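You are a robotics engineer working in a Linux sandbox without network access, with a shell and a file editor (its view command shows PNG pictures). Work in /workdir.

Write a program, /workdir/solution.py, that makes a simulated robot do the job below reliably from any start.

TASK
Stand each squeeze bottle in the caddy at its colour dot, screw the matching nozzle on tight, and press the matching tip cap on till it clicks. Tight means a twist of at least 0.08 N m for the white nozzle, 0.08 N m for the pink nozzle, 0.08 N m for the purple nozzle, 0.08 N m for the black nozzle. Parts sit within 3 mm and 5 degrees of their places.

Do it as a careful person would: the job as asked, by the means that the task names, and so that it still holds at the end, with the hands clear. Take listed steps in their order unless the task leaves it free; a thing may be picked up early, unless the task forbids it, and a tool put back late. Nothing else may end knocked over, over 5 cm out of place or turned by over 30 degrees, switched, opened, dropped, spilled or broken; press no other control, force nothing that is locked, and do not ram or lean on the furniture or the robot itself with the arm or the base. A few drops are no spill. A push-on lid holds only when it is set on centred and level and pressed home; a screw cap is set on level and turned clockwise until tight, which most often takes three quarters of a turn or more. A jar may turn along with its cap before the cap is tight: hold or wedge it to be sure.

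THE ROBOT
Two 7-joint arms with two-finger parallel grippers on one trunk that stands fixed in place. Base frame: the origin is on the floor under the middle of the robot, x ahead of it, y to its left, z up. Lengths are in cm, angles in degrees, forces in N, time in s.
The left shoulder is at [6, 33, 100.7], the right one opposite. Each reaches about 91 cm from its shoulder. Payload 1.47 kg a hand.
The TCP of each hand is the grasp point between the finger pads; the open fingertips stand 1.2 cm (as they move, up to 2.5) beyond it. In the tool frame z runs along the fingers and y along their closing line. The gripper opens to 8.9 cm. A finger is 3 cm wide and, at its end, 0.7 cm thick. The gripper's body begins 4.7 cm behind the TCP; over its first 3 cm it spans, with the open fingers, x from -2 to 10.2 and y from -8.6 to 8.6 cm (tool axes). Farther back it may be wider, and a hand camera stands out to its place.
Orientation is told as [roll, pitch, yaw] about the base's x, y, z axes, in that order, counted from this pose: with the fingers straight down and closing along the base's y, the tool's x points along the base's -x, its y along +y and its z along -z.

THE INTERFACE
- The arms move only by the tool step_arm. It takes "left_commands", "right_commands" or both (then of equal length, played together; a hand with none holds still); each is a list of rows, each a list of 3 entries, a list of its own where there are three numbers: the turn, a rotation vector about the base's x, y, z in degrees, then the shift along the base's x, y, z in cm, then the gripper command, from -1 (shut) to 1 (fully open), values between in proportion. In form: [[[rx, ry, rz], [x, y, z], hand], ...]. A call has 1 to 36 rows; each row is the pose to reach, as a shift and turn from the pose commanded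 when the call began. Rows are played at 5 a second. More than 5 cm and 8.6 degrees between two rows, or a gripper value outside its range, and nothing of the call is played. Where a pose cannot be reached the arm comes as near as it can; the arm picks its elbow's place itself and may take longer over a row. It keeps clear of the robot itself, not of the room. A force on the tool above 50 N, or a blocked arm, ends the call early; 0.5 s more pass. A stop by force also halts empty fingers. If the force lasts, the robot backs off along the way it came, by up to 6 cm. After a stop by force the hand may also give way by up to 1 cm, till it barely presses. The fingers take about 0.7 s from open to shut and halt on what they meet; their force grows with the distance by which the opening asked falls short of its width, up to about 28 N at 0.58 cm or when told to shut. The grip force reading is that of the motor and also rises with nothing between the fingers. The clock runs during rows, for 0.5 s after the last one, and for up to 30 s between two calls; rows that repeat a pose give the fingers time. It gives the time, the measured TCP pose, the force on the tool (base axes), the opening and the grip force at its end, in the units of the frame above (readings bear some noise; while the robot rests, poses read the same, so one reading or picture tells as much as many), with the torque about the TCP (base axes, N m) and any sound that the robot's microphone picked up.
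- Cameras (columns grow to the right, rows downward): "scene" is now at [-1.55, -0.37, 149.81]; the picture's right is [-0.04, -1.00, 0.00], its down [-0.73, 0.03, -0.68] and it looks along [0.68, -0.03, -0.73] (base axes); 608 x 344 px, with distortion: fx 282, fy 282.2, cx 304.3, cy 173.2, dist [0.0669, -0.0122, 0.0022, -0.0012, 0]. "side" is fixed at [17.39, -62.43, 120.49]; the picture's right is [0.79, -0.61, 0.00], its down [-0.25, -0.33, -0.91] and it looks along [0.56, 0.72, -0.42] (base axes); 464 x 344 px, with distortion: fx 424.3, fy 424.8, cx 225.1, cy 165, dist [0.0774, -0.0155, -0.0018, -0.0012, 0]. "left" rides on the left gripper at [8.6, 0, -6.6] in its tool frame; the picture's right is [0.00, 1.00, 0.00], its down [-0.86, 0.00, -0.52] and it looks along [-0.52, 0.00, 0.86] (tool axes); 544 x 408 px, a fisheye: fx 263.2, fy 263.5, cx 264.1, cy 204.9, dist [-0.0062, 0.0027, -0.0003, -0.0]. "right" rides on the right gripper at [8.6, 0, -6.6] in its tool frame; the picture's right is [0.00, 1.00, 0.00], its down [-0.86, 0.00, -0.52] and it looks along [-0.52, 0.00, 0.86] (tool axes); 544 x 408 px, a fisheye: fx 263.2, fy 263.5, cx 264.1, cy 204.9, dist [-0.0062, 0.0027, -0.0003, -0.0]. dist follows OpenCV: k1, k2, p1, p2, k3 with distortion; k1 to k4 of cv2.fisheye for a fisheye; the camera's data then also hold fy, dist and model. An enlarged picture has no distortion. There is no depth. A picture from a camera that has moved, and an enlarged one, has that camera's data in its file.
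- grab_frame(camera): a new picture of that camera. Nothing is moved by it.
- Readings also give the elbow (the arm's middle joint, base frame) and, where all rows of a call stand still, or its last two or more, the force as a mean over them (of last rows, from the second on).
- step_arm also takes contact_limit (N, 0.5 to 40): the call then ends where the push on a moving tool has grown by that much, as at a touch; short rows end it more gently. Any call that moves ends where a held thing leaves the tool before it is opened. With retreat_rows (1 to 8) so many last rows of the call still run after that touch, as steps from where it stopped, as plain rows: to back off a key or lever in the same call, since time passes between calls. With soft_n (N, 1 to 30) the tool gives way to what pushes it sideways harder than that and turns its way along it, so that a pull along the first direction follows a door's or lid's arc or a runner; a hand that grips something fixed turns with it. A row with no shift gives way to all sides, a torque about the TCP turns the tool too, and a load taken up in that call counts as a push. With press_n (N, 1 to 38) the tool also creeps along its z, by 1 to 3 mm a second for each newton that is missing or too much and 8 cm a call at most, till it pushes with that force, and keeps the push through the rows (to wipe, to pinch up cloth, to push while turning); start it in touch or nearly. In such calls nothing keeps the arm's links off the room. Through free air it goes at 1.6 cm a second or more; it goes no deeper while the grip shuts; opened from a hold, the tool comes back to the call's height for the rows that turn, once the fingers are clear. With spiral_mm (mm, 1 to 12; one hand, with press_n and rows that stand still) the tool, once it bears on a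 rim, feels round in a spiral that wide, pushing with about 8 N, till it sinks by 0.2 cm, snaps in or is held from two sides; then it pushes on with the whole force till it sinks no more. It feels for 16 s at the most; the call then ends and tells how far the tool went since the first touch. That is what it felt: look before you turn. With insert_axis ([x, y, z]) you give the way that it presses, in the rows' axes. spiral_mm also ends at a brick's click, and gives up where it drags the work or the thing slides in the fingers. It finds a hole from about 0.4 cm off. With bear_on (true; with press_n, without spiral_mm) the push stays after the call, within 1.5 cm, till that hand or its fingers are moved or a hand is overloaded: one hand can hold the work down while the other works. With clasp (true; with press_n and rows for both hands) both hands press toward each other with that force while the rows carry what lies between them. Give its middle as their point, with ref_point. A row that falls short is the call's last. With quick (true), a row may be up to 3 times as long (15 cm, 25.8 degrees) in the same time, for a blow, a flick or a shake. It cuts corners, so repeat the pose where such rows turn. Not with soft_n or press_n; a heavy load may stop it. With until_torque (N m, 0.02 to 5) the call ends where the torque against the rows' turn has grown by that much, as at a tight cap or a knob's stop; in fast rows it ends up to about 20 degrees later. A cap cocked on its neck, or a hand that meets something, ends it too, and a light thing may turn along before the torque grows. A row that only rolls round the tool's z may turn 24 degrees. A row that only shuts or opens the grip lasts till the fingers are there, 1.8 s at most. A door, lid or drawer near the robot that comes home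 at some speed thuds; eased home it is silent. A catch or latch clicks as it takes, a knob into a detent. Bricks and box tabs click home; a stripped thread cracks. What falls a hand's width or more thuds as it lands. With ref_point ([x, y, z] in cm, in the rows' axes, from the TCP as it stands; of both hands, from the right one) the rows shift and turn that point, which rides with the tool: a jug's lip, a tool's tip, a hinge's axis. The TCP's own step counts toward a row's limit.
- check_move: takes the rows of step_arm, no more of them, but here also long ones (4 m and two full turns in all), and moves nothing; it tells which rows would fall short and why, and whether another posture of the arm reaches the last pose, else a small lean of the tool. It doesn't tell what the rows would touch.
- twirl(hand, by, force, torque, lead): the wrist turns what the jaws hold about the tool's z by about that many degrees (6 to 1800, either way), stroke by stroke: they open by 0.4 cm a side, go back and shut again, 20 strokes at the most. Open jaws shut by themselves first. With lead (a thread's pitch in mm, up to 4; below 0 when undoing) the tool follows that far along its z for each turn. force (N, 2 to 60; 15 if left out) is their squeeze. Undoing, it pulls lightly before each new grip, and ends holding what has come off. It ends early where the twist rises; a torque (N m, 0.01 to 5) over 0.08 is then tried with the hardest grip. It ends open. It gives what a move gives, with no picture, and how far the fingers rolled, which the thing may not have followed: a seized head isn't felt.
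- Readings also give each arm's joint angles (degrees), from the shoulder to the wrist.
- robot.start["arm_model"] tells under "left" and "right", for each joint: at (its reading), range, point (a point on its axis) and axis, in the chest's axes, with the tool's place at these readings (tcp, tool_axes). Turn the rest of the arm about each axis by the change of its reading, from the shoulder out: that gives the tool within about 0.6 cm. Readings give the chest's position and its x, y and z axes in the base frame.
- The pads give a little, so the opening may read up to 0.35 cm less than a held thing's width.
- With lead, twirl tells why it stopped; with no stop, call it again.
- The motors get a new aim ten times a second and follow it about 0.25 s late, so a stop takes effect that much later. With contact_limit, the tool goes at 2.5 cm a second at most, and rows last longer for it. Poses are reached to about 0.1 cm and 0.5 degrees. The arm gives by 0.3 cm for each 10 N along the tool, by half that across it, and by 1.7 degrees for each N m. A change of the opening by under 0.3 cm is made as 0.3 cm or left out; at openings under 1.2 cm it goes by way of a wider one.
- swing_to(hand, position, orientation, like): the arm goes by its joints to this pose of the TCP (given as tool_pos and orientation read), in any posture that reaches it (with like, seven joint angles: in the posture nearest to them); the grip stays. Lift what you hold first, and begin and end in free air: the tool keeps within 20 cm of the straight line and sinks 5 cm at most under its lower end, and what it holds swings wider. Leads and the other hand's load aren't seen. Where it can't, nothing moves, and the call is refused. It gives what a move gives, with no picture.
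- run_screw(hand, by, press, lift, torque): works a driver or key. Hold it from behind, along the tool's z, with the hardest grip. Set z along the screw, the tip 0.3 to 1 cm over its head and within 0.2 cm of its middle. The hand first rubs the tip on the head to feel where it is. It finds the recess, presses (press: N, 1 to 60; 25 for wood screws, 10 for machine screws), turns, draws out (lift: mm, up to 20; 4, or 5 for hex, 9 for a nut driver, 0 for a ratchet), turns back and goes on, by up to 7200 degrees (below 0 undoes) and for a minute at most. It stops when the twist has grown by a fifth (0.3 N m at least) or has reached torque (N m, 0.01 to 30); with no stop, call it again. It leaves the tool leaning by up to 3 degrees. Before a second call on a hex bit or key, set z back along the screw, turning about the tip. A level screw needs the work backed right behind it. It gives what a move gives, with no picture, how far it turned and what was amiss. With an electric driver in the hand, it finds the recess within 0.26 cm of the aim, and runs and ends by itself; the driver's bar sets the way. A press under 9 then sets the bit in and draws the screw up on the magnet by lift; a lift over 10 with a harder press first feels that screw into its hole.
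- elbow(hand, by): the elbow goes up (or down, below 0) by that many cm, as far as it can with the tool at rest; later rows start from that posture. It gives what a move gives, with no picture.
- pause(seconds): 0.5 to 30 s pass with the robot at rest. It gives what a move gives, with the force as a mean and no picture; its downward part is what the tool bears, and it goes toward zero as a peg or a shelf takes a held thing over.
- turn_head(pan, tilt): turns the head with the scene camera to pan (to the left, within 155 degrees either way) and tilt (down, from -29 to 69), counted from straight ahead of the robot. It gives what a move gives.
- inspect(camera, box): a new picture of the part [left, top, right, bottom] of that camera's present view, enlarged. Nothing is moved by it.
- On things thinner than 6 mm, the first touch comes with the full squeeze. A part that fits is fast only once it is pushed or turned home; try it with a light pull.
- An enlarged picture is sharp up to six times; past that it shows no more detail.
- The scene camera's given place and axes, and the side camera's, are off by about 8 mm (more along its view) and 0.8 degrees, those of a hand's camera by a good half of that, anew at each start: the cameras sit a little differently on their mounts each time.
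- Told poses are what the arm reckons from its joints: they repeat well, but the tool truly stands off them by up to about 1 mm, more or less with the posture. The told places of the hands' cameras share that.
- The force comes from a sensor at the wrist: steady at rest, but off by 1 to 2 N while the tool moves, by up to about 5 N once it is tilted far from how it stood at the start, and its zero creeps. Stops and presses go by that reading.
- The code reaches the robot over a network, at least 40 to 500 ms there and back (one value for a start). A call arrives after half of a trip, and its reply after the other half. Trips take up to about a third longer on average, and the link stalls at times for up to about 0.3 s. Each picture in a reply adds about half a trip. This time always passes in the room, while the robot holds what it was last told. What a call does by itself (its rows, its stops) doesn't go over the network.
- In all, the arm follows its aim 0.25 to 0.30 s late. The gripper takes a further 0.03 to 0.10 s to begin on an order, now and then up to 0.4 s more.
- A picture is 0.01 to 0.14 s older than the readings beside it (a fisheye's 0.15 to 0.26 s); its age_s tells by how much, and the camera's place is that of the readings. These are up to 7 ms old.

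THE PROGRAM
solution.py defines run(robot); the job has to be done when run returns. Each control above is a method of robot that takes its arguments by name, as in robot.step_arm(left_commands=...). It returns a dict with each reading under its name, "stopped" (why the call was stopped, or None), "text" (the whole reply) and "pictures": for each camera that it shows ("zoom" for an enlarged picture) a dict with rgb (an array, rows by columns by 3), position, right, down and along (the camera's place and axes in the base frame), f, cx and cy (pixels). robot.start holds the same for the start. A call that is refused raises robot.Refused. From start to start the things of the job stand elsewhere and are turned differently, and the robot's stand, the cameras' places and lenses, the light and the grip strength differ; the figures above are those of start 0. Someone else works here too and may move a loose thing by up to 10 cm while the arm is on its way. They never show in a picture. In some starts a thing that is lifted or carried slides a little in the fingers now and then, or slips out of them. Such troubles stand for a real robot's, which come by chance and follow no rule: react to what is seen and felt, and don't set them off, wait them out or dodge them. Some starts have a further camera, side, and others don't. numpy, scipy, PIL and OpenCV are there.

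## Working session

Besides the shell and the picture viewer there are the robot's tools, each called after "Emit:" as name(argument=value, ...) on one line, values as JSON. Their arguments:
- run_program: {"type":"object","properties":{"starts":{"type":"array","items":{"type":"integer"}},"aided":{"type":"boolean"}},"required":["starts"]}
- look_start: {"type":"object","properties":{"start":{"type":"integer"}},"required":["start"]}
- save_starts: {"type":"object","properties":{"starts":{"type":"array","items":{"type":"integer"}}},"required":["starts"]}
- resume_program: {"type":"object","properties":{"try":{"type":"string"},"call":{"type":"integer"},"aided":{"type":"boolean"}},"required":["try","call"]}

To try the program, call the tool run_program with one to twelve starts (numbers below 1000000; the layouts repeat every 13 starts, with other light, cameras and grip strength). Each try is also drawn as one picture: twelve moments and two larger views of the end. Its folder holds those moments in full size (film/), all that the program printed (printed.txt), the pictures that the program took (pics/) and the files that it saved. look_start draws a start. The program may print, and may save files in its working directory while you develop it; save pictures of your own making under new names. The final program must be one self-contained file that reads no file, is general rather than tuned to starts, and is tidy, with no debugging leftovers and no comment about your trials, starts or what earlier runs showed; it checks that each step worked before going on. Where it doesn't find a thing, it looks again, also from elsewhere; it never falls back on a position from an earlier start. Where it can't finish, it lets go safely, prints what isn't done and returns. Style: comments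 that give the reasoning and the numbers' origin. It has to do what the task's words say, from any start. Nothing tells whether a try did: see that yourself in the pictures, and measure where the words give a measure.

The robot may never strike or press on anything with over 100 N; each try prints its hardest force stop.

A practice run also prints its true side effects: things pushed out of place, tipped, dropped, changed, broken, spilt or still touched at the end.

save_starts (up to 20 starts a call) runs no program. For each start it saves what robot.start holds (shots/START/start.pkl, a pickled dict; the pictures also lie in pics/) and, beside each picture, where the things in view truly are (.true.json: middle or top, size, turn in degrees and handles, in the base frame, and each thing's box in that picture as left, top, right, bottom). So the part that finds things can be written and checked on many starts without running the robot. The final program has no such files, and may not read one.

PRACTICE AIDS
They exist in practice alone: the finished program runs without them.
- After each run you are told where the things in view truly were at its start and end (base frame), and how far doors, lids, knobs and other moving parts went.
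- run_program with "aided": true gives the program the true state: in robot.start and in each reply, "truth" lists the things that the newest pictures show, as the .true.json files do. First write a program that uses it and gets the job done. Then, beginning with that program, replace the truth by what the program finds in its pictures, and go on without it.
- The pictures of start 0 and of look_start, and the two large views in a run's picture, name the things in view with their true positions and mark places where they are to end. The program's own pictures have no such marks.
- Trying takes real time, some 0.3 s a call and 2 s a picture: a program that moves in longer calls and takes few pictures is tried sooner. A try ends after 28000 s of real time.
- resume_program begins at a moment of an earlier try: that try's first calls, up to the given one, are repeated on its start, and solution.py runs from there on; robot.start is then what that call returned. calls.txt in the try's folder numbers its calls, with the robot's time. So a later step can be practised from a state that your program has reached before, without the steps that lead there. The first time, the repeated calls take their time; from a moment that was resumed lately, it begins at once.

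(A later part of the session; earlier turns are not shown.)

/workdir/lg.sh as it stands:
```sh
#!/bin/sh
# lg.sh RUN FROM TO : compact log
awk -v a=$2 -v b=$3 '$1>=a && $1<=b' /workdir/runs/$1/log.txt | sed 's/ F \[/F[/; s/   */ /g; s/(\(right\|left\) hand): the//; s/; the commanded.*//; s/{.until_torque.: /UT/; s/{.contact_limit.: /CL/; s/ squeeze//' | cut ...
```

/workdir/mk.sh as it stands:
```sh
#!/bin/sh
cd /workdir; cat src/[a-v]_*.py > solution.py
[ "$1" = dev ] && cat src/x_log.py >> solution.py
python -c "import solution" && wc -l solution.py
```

Emit:
run_program(starts=[0,5,8,10], aided=true)

```text
start 0: the program ran to its end; ended at 1723 s after 1098 calls; force stops 0; side effects: none; picture: runs/037_start0/film.png
truly, at the start (base frame, cm): bottle caddy middle [80.0, 0.0, 75.6], turned -82.0 degrees; white squeeze bottle middle [70.5, -9.7, 77.8], turned -172.0 degrees; pink squeeze bottle middle [70.6, -2.0, 77.8], turned -103.0 degrees; purple squeeze bottle middle [61.8, -23.6, 77.8], turned -7.0 degrees; black squeeze bottle middle [53.5, 14.8, 77.8], turned 90.0 degrees; white nozzle middle [71.0, -15.1, 75.7], turned 179.0 degrees; white tip cap middle [59.2, -6.5, 74.7], turned 108.0 degrees; pink nozzle middle [60.0, -11.7, 75.3], turned -81.0 degrees; pink tip cap middle [62.4, 1.7, 74.7], turned 167.0 degrees; purple nozzle middle [71.2, 17.2, 75.3], turned 170.0 degrees; purple tip cap middle [49.0, -23.2, 74.7], turned -96.0 degrees; black nozzle middle [62.6, 10.5, 75.3], turned 48.0 degrees; black tip cap middle [50.4, -8.1, 74.7], turned -90.0 degrees; green dosing cup middle [54.2, -29.8, 76.0], turned 180.0 degrees; green dosing cup middle [54.2, -36.4, 76.0], turned 180.0 degrees; green dosing cup middle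 [54.2, -43.0, 76.0], turned 180.0 degrees
truly, at the end (base frame, cm): bottle caddy middle [80.0, 0.0, 75.6], turned -82.0 degrees; white squeeze bottle middle [79.5, 9.0, 78.6], turned -174.0 degrees; pink squeeze bottle middle [80.4, 3.0, 78.6], turned -82.0 degrees; purple squeeze bottle middle [81.2, -2.9, 78.6], turned 7.0 degrees; black squeeze bottle middle [82.0, -8.9, 78.6], turned 98.0 degrees; white nozzle middle [79.5, 9.0, 83.0], turned 21.0 degrees; white tip cap middle [79.5, 9.0, 84.5], turned -141.0 degrees; pink nozzle middle [80.4, 3.0, 83.0], turned -3.0 degrees; pink tip cap middle [80.4, 3.0, 84.5], turned -171.0 degrees; purple nozzle middle [81.2, -2.9, 83.0], turned 4.0 degrees; purple tip cap middle [81.2, -2.9, 84.5], turned -173.0 degrees; black nozzle middle [82.0, -8.9, 83.0], turned -8.0 degrees; black tip cap middle [82.0, -8.9, 84.5], turned -164.0 degrees; label card middle [62.0, 43.0, 91.1], turned -90.0 degrees; green dosing cup middle [54.2, -49.6, 76.0], turned 180.0 degrees; green dosing cup middle [54.2, -43.0, 76.0], turned 180.0 degrees
truly, parts that move: top sink unit drawer slides from 0 (shut) to 475 (open) mm: 0 at the start, 0 to 0 on the way, 0 at the end
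pink bottle: in place
JOLT ('bottle', 'white') [6 0 0]
trouble: the white pocket is not seen in its place
white bottle: in place
JOLT ('bottle', 'purple') [-6  0  0]
trouble: the purple pocket is not seen in its place
purple bottle: in place
JOLT ('bottle', 'black') [-6  0  0]
trouble: the black pocket is not seen in its place
black bottle: in place
black nozzle: in place
JOLT ('screw', 'black') [-6  0  0]
trouble: the black nozzle is not seen in its place
black nozzle: turned by 911 degrees, to a twist of 0.31 N m
JOLT ('nozzle', 'pink') [6 0 0]
trouble: the pink bottle is not seen in its place
pink nozzle: in place
pink nozzle: turned by 909 degrees, to a twist of 0.40 N m
JOLT ('nozzle', 'purple') [4.57 1.13 0.  ]
trouble: the purple bottle is not seen in its place
purple nozzle: in place
purple nozzle: turned by 910 degrees, to a twist of 0.26 N m
trouble: the white nozzle points another way than it seemed
JOLT ('nozzle', 'white') [ 3.15 -0.77  0.  ]
trouble: the white bottle is not seen in its place
white nozzle: in place
white nozzle: turned by 907 degrees, to a twist of 0.44 N m
JOLT ('tip cap', 'black') [8.42 1.89 0.  ]
trouble: the black nozzle is not seen in its place
white tip cap: in place
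black tip cap: in place
purple tip cap: in place
pink tip cap: in place
white: done
pink: done
purple: done
black: done
1098 calls, 987s real, cpu 139s

start 5: the program ran to its end; ended at 1395 s after 848 calls; force stops 0; side effects: none; picture: runs/037_start5/film.png
truly, at the start (base frame, cm): bottle caddy middle [76.7, 5.0, 75.6], turned -86.0 degrees; white squeeze bottle middle [67.6, -4.3, 77.8], turned -92.0 degrees; pink squeeze bottle middle [76.5, 26.2, 77.8], turned 168.0 degrees; purple squeeze bottle middle [64.4, -14.1, 77.8], turned 17.0 degrees; black squeeze bottle middle [58.9, 25.4, 77.8], turned 154.0 degrees; white nozzle middle [59.8, 9.3, 75.7], turned 171.0 degrees; white tip cap middle [54.7, 5.9, 74.7], turned -25.0 degrees; pink nozzle middle [59.4, 3.4, 75.7], turned 170.0 degrees; pink tip cap middle [64.5, 22.8, 74.7], turned -149.0 degrees; purple nozzle middle [60.4, 15.8, 75.3], turned 83.0 degrees; purple tip cap middle [57.1, -3.7, 74.7], turned -52.0 degrees; black nozzle middle [67.9, 12.4, 75.3], turned 110.0 degrees; black tip cap middle [53.5, 2.1, 74.7], turned -1.0 degrees; green dosing cup middle [54.2, -19.8, 76.0], turned 180.0 degrees; green dosing cup middle [54.2, -26.4, 76.0], turned 180.0 degrees; green dosing cup middle [54.2, -33.0, 76.0], turned 180.0 degrees
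truly, at the end (base frame, cm): bottle caddy middle [76.7, 5.1, 75.6], turned -86.0 degrees; white squeeze bottle middle [76.8, 14.1, 78.6], turned -86.0 degrees; pink squeeze bottle middle [77.2, 8.1, 78.6], turned 93.0 degrees; purple squeeze bottle middle [77.7, 2.1, 78.6], turned 94.0 degrees; black squeeze bottle middle [78.2, -3.9, 78.6], turned 92.0 degrees; white nozzle middle [76.8, 14.1, 83.0], turned -5.0 degrees; white tip cap middle [76.8, 14.1, 84.5], turned -177.0 degrees; pink nozzle middle [77.2, 8.1, 83.0], turned -7.0 degrees; pink tip cap middle [77.2, 8.1, 84.5], turned -160.0 degrees; purple nozzle middle [77.7, 2.1, 83.0], turned -12.0 degrees; purple tip cap middle [77.7, 2.1, 84.5], turned 147.0 degrees; black nozzle middle [78.2, -3.9, 83.0], turned 2.0 degrees; black tip cap middle [78.2, -3.9, 84.5], turned 168.0 degrees; label card middle [62.0, 53.0, 91.1], turned -90.0 degrees; green dosing cup middle [54.2, -46.2, 76.0], turned 180.0 degrees; green dosing cup middle [54.2, -39.6, 76.0], turned 180.0 degrees
truly, parts that move: top sink unit drawer slides from 0 (shut) to 475 (open) mm: 0 at the start, 0 to 0 on the way, 0 at the end
purple bottle: in place
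white bottle: in place
JOLT ('bottle', 'black') [-7.91  2.99  0.  ]
trouble: the black pocket is not seen in its place
black bottle: in place
pink bottle: in place
pink nozzle: in place
pink nozzle: turned by 913 degrees, to a twist of 0.32 N m
white nozzle: in place
JOLT ('screw', 'white') [7.85 2.11 0.  ]
trouble: the white nozzle is not seen in its place
white nozzle: turned by 910 degrees, to a twist of 0.24 N m
purple nozzle: in place
purple nozzle: turned by 911 degrees, to a twist of 0.26 N m
black nozzle: in place
JOLT ('screw', 'black') [-3.82 -1.78  0.  ]
trouble: the black nozzle is not seen in its place
black nozzle: turned by 908 degrees, to a twist of 0.22 N m
white tip cap: in place
JOLT ('tip cap', 'purple') [6 0 0]
trouble: the purple nozzle is not seen in its place
black tip cap: in place
purple tip cap: in place
pink tip cap: in place
white: done
pink: done
purple: done
black: done
848 calls, 797s real, cpu 101s

start 8: the program ran to its end; ended at 2400 s after 1454 calls; force stops 0; side effects: ps pink tip on the floor; ps black tip on the floor; picture: runs/037_start8/film.png
truly, at the start (base frame, cm): bottle caddy middle [82.7, 4.0, 75.6], turned -81.0 degrees; white squeeze bottle middle [66.4, 0.3, 77.8], turned -6.0 degrees; pink squeeze bottle middle [76.9, 28.1, 77.8], turned 81.0 degrees; purple squeeze bottle middle [72.0, -14.6, 77.8], turned -129.0 degrees; black squeeze bottle middle [70.4, 26.6, 77.8], turned -29.0 degrees; white nozzle middle [71.7, 5.9, 75.3], turned 35.0 degrees; white tip cap middle [60.9, 13.3, 74.7], turned 133.0 degrees; pink nozzle middle [72.9, -5.8, 75.3], turned 82.0 degrees; pink tip cap middle [58.5, 7.1, 74.7], turned 0.0 degrees; purple nozzle middle [67.4, 17.7, 75.3], turned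 -23.0 degrees; purple tip cap middle [60.2, -8.2, 74.7], turned 68.0 degrees; black nozzle middle [66.4, 12.0, 75.3], turned -161.0 degrees; black tip cap middle [63.8, 5.1, 74.7], turned -10.0 degrees; green dosing cup middle [59.2, -19.8, 76.0], turned 180.0 degrees; label card middle [67.0, 53.0, 91.1], turned -90.0 degrees; green dosing cup middle [59.2, -26.4, 76.0], turned 180.0 degrees
truly, at the end (base frame, cm): bottle caddy middle [82.7, 4.0, 75.6], turned -81.0 degrees; white squeeze bottle middle [82.0, 13.0, 78.6], turned 7.0 degrees; pink squeeze bottle middle [82.9, 7.1, 78.6], turned 6.0 degrees; purple squeeze bottle middle [83.9, 1.1, 78.6], turned -83.0 degrees; black squeeze bottle middle [84.8, -4.7, 78.6], turned -83.0 degrees; white nozzle middle [82.0, 13.0, 83.0], turned 8.0 degrees; white tip cap middle [82.0, 13.0, 84.5], turned 47.0 degrees; pink nozzle middle [82.9, 7.1, 83.0], turned 7.0 degrees; pink tip cap middle [27.4, 19.5, 0.6], turned -6.0 degrees; purple nozzle middle [83.9, 1.1, 83.0], turned 8.0 degrees; purple tip cap middle [83.9, 1.1, 84.5], turned 152.0 degrees; black nozzle middle [84.8, -4.7, 83.0], turned -7.0 degrees; black tip cap middle [33.6, -42.7, 0.6], turned 144.0 degrees; label card middle [67.0, 53.0, 91.1], turned -90.0 degrees; green dosing cup middle [59.2, -46.2, 76.0], turned 180.0 degrees; green dosing cup middle [59.2, -39.6, 76.0], turned 180.0 degrees
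truly, parts that move: top sink unit drawer slides from 0 (shut) to 475 (open) mm: 0 at the start, 0 to 0 on the way, 0 at the end
purple bottle: in place
white bottle: in place
JOLT ('bottle', 'pink') [6 0 0]
trouble: the pink bottle cannot reach its place as it is held
pink bottle: in place
black bottle: in place
pink nozzle: in place
pink nozzle: turned by 918 degrees, to a twist of 0.32 N m
purple nozzle: in place
purple nozzle: turned by 908 degrees, to a twist of 0.31 N m
white nozzle: in place
white nozzle: turned by 916 degrees, to a twist of 0.32 N m
black nozzle: in place
black nozzle: turned by 909 degrees, to a twist of 0.24 N m
JOLT ('tip cap', 'black') [-6  0  0]
trouble: the tip cap is no longer between the fingers
JOLT ('tip cap', 'pink') [6 0 0]
trouble: the pink nozzle is not seen in its place
JOLT ('tip cap', 'white') [0.08 1.25 0.  ]
trouble: the white nozzle is not seen in its place
trouble: the tip cap is no longer between the fingers
JOLT ('tip cap', 'purple') [6 0 0]
trouble: the purple nozzle is not seen in its place
trouble: the tip cap is no longer between the fingers
purple tip cap: in place
white tip cap: moved to where it can be taken
white tip cap: in place
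trouble: no pink or black tip cap is in sight
trouble: there is no way to take the pink tip cap
trouble: no pink or black tip cap is in sight
trouble: no pink or black tip cap is in sight
trouble: there is no way to take the pink tip cap
trouble: there is no way to take the pink tip cap
trouble: no black tip cap is in sight
trouble: no black tip cap is in sight
trouble: no black tip cap is in sight
trouble: no black tip cap is in sight
trouble: there is no way to take the black tip cap
trouble: no pink or black tip cap is in sight
trouble: no pink or black tip cap is in sight
trouble: there is no way to take the pink tip cap
trouble: no pink or black tip cap is in sight
trouble: no pink or black tip cap is in sight
trouble: there is no way to take the black tip cap
trouble: there is no way to take the black tip cap
trouble: no pink or black tip cap is in sight
trouble: no pink tip cap is in sight
trouble: no pink tip cap is in sight
white: done
pink: NOT DONE: tip cap pressed on
purple: done
black: NOT DONE: tip cap pressed on
1454 calls, 1509s real, cpu 319s

start 10: the program ran to its end; ended at 1372 s after 892 calls; force stops 0; side effects: none; picture: runs/037_start10/film.png
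truly, at the start (base frame, cm): bottle caddy middle [76.9, 11.7, 75.6], turned -88.0 degrees; white squeeze bottle middle [55.0, -13.9, 77.8], turned 1.0 degrees; pink squeeze bottle middle [68.2, 25.9, 77.8], turned -50.0 degrees; purple squeeze bottle middle [70.2, -4.8, 77.8], turned 91.0 degrees; black squeeze bottle middle [55.9, 22.4, 77.8], turned -7.0 degrees; white nozzle middle [61.9, 5.4, 75.3], turned 67.0 degrees; white tip cap middle [57.0, 3.7, 74.7], turned 23.0 degrees; pink nozzle middle [62.6, -7.4, 75.3], turned -38.0 degrees; pink tip cap middle [53.4, 14.0, 74.7], turned 112.0 degrees; purple nozzle middle [62.7, 13.7, 75.3], turned 45.0 degrees; purple tip cap middle [65.5, -13.6, 74.7], turned -132.0 degrees; black nozzle middle [68.7, 13.7, 75.3], turned 179.0 degrees; black tip cap middle [50.9, 0.6, 74.7], turned 128.0 degrees; green dosing cup middle [54.2, -19.8, 76.0], turned 180.0 degrees; green dosing cup middle [54.2, -26.4, 76.0], turned 180.0 degrees; label card middle [62.0, 53.0, 91.1], turned -90.0 degrees
truly, at the end (base frame, cm): bottle caddy middle [76.9, 11.8, 75.6], turned -88.0 degrees; white squeeze bottle middle [77.3, 20.8, 78.6], turned 89.0 degrees; pink squeeze bottle middle [77.5, 14.8, 78.6], turned -90.0 degrees; purple squeeze bottle middle [77.7, 8.8, 78.6], turned 91.0 degrees; black squeeze bottle middle [77.9, 2.8, 78.6], turned 0.0 degrees; white nozzle middle [77.3, 20.8, 83.0], turned 28.0 degrees; white tip cap middle [77.3, 20.8, 84.5], turned -146.0 degrees; pink nozzle middle [77.5, 14.8, 83.0], turned -1.0 degrees; pink tip cap middle [77.5, 14.8, 84.5], turned -164.0 degrees; purple nozzle middle [77.7, 8.8, 83.0], turned -15.0 degrees; purple tip cap middle [77.7, 8.8, 84.5], turned -177.0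 degrees; black nozzle middle [77.9, 2.8, 83.0], turned 34.0 degrees; black tip cap middle [77.9, 2.8, 84.5], turned -179.0 degrees; label card middle [62.0, 53.0, 91.1], turned -90.0 degrees; green dosing cup middle [54.2, -46.2, 76.0], turned 180.0 degrees; green dosing cup middle [54.2, -39.6, 76.0], turned 180.0 degrees
truly, parts that move: top sink unit drawer slides from 0 (shut) to 475 (open) mm: 0 at the start, 0 to 0 on the way, 0 at the end
purple bottle: in place
black bottle: in place
pink bottle: in place
white bottle: in place
purple nozzle: in place
JOLT ('screw', 'purple') [-8.6   2.42  0.  ]
trouble: the purple nozzle is not seen in its place
purple nozzle: turned by 912 degrees, to a twist of 0.29 N m
JOLT ('nozzle', 'white') [-6  0  0]
trouble: the white bottle is not seen in its place
white nozzle: in place
JOLT ('screw', 'white') [6 0 0]
trouble: the white nozzle is not seen in its place
white nozzle: turned by 931 degrees, to a twist of 0.35 N m
JOLT ('nozzle', 'pink') [6 0 0]
trouble: the pink bottle is not seen in its place
pink nozzle: in place
pink nozzle: turned by 911 degrees, to a twist of 0.39 N m
black nozzle: moved to where it can be taken
black nozzle: in place
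JOLT ('screw', 'black') [3.78 0.9  0.  ]
trouble: the black nozzle is not seen in its place
black nozzle: turned by 910 degrees, to a twist of 0.19 N m
pink tip cap: in place
white tip cap: in place
purple tip cap: in place
black tip cap: in place
white: done
pink: done
purple: done
black: done
892 calls, 810s real, cpu 118s
```

```bash
cd /workdir; grep -n "no longer between" runs/037_start8/log.txt; for n in $(grep "no longer between" runs/037_start8/log.txt | awk '{print $1}'); do ./lg.sh 037_start8 $((n-9)) $((n)) 150; echo; done
```

```text
799: 629 >>> trouble: the tip cap is no longer between the fingers
931: 716 >>> trouble: the tip cap is no longer between the fingers
1057: 801 >>> trouble: the tip cap is no longer between the fingers
 620 1218s sw r 0 [64.38 4.94 82.63] w 2.69F[-0.4 -0.1 0.1] Mz 0.01 dq 2 
 621 1220s st r 3 [64.39 4.95 82.67] w 2.69F[-0.41 0.14 0.06] Mz 0.01 
 622 fit close_look tip cap 0.87 moved 0.23 0.1 black tip cap err [ 0. 0.05 -0.01] tilt 90.0/90 yaw 0.0
 622 fit close_look tip cap 0.87 moved 0.39 13.8 black tip cap err [ 0. 0.05 -0.01] tilt 90.0/90 yaw 0.0
 622 fit close_look tip cap 0.87 moved 0.23 14.0 black tip cap err [ 0. 0.05 -0.01] tilt 90.0/90 yaw -0.1
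 622 fit close_look tip cap 0.36 moved 0.19 0.0 black tip cap err [0.05 0.04 0.12] tilt 0.0/90 yaw 10.0
 622 fit close_look tip cap 0.21 moved 0.18 4.6 black tip cap err [ 0.04 -0.09 -0.01] tilt 90.0/90 yaw 35.4
 622 fit close_look tip cap 0.15 moved 0.29 7.3 black tip cap err [ 0.29 -0.26 -0.01] tilt 90.0/90 yaw -12.7
 622 fit close_look tip cap 0.31 moved 0.32 8.0 black tip cap err [ 0.4 0.19 -0.01] tilt 90.0/90 yaw 2.0
 622 fit close_look tip cap 0.16 moved 0.39 1.3 black tip cap err [ 0.24 0.3 -0.01] tilt 90.0/90 yaw 38.7
 622 fit close_look tip cap 0.31 moved 0.39 6.2 black tip cap err [-0.13 0.1 -0.01] tilt 90.0/90 yaw -13.8
 622 fit close_look tip cap 0.36 moved 0.33 11.4 black tip cap err [-0.15 0.08 -0.01] tilt 90.0/90 yaw -1.4
 622 fit close_look tip cap 0.14 moved 0.16 0.8 black tip cap err [ 0.08 -0.23 -0.01] tilt 90.0/90 yaw 40.8
 622 fit close_look tip cap 0.17 moved 0.05 12.1 black tip cap err [ 0.31 -0.22 -0.01] tilt 90.0/90 yaw -7.9
 622 fit close_look tip cap 0.33 moved 0.45 7.9 black tip cap err [ 0.41 0.19 -0.01] tilt 90.0/90 yaw 2.1
 622 fit close_look tip cap 0.19 moved 0.35 1.4 black tip cap err [ 0.25 0.25 -0.01] tilt 90.0/90 yaw 41.4
 622 fit close_look tip cap 0.29 moved 0.13 0.0 black tip cap err [0.22 0.01 0.12] tilt 180.0/90 yaw 10.0
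 623 1224s st r 3 [64.19 5.04 82.65] w 2.69F[-0.32 0.2 0.17] Mz 0.01 
 624 1228s st r 17 [64.19 5. 76.71] w 2.69F[-0.38 0.21 0.08] Mz 0.02 CL3.5} 
 625 1230s st r 1 [64.19 5.01 76.72] w 1.36F[-0.37 0.11 0.13] Mz 0.01 
 626 1232s st r 4 [64.23 5.15 79.67] w 1.36F[-0.47 0.21 0.17] Mz 0.01 
 626 >>> JOLT ('tip cap', 'black') [-6 0 0]
 626 == place tip cap black
 627 1234s sw r 0 [66.58 4.24 81.7 ] w 1.36F[ 0.6 -0.6 -0.3] Mz 0.03 dq 1 
 628 1235s sw r 0 [68.08 3.75 83.08] w 1.36F[ 0.9 -0.7 -0.7] Mz 0.07 dq 1 
 629 1237s sw r 0 [68.91 2.36 82.88] w 0.0F[ 0.2 -0.7 -0.9] Mz 0.1 dq 24 ['stopped  held thing left the tool
 629 >>> trouble: the tip cap is no longer between the fingers

 707 1369s st l 3 [71.29 10.45 86.33] w 1.36F[-0.63 -0.37 1.05] Mz 0.01 
 708 fit review_grip tip cap 0.83 moved 0.05 0.0 white tip cap err [-0.02 -0.07 -0.02] tilt 0.1/0 yaw 0.5
 709 fit locate nozzle 0.15 moved 0.24 0.0 white nozzle err [0.88 0.06 0.01] tilt 0.0/0 yaw 4.7
 709 >>> trouble: the white nozzle is not seen in its place
 709 == put_down tip cap
 710 1373s sw l 0 [68.04 9.6 85.23] w 1.36F[-0.8 -0.3 1.1] Mz 0.0 dq 1 
 711 1376s sw l 0 [65.82 8.94 84.45] w 1.36F[-1.1 -0.2 0.7] Mz -0.01 dq 1 
 712 1377s sw l 0 [64.77 8.68 84.15] w 1.36F[-0.9 -0.1 0.7] Mz -0.02 dq 1 
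 713 1379s sw l 0 [62.59 8.12 83.34] w 1.36F[-0.6 -0.1 0.8] Mz -0.01 dq 1 
 714 1380s sw l 0 [60.34 7.5 82.56] w 1.36F[-0.8 0. 0.3] Mz 0.0 dq 1 
 715 1382s st l 3 [60.37 7.49 82.61] w 1.36F[-0.66 -0.18 0.65] Mz 0.0 
 716 1384s st l 5 [60.34 7.53 79.18] w 0.0F[-0.44 0.01 0.63] Mz 0.0 ['stopped in row 5  held thing left the tool
 716 >>> trouble: the tip cap is no longer between the fingers

 792 1498s sw l 0 [59.8 1.4 84.97] w 2.65F[-1. -0.5 0.2] Mz 0.0 dq 0 
 793 1499s sw l 0 [60.54 -0.14 82.73] w 2.65F[-1.1 -0.7 0.7] Mz -0.01 dq 0 
 794 1500s st l 3 [60.49 -0.09 82.66] w 2.65F[-0.68 -0.2 0.82] Mz -0.01 
 795 fit close_look tip cap 0.90 moved 0.08 0.1 pink tip cap err [ 0.04 -0.07 0.09] tilt 90.0/90 yaw -0.1
 795 fit close_look tip cap 0.90 moved 0.24 14.1 pink tip cap err [ 0.04 -0.07 0.09] tilt 90.0/90 yaw -0.0
 795 fit close_look tip cap 0.90 moved 0.21 13.8 pink tip cap err [ 0.04 -0.07 0.09] tilt 90.0/90 yaw -0.1
 795 fit close_look tip cap 0.35 moved 0.04 0.0 pink tip cap err [ 0.08 -0.07 0.23] tilt 0.0/90 yaw 0.0
 795 fit close_look tip cap 0.24 moved 0.08 4.4 pink tip cap err [ 0.07 -0.16 0.09] tilt 90.0/90 yaw 25.6
 795 fit close_look tip cap 0.16 moved 0.15 1.0 pink tip cap err [ 0.15 -0.24 0.09] tilt 90.0/90 yaw -31.0
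 795 fit close_look tip cap 0.34 moved 0.80 0.8 pink tip cap err [-0.51 -0.56 0.09] tilt 90.0/90 yaw -0.8
 795 fit close_look tip cap 0.13 moved 0.33 0.9 pink tip cap err [0.29 0.21 0.09] tilt 90.0/90 yaw 29.1
 795 fit close_look tip cap 0.26 moved 0.24 13.6 pink tip cap err [-0.1 -0.07 0.09] tilt 90.0/90 yaw -16.4
 795 fit close_look tip cap 0.36 moved 0.22 0.3 pink tip cap err [-0.1 -0.07 0.09] tilt 90.0/90 yaw -0.3
 795 fit close_look tip cap 0.22 moved 0.19 8.7 pink tip cap err [-0.11 -0.06 0.09] tilt 90.0/90 yaw 21.3
 795 fit close_look tip cap 0.14 moved 0.36 0.0 pink tip cap err [-0.22 0.04 0.09] tilt 90.0/90 yaw -30.0
 795 fit close_look tip cap 0.26 moved 0.68 2.5 pink tip cap err [-0.5 0.11 0.09] tilt 90.0/90 yaw 2.5
 795 fit close_look tip cap 0.14 moved 0.33 0.2 pink tip cap err [0.31 0.17 0.09] tilt 90.0/90 yaw 29.8
 795 fit close_look tip cap 0.25 moved 0.10 8.2 pink tip cap err [0.06 0.01 0.09] tilt 90.0/90 yaw -21.8
 795 fit close_look tip cap 0.28 moved 0.14 0.0 pink tip cap err [ 0.26 -0.07 0.23] tilt 180.0/90 yaw 0.0
 796 1504s st l 3 [60.49 -0.09 82.66] w 2.65F[-0.67 -0.21 0.8 ] Mz 0.0 
 797 1509s st l 18 [60.39 -0.04 76.68] w 2.65F[-0.77 -0.58 0.85] Mz 0.0 CL3.5} 
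 798 1510s st l 1 [60.39 -0.05 76.69] w 1.29F[-0.8 -0.56 0.93] Mz 0.0 
 799 1512s st l 4 [60.48 -0.07 79.69] w 1.29F[-0.57 -0.19 0.78] Mz 0.0 
 799 == place tip cap pink
 800 1514s sw l 0 [62.84 1. 81.22] w 1.29F[-0.8 -0.3 0.9] Mz -0.01 dq 1 
 801 1516s sw l 0 [65.33 2.2 82.62] w 0.0F[-1.2 -0.1 1.1] Mz -0.03 dq 1 ['heard: thud', 'stopped  held thing left the tool
 801 >>> trouble: the tip cap is no longer between the fingers
```

```bash
cd /workdir; echo "0 0 0 b" > inject.txt; ./mk.sh; awk 'length>130{print FILENAME": "FNR": "length}' solution.py; python -m pyflakes solution.py 2>&1 | head; cp solution.py /tmp/solution_038.py; rm -rf /tmp/src_038; cp -r src /tmp/src_038
```

```text
1871 solution.py
python3.13: No module named pyflakes
```

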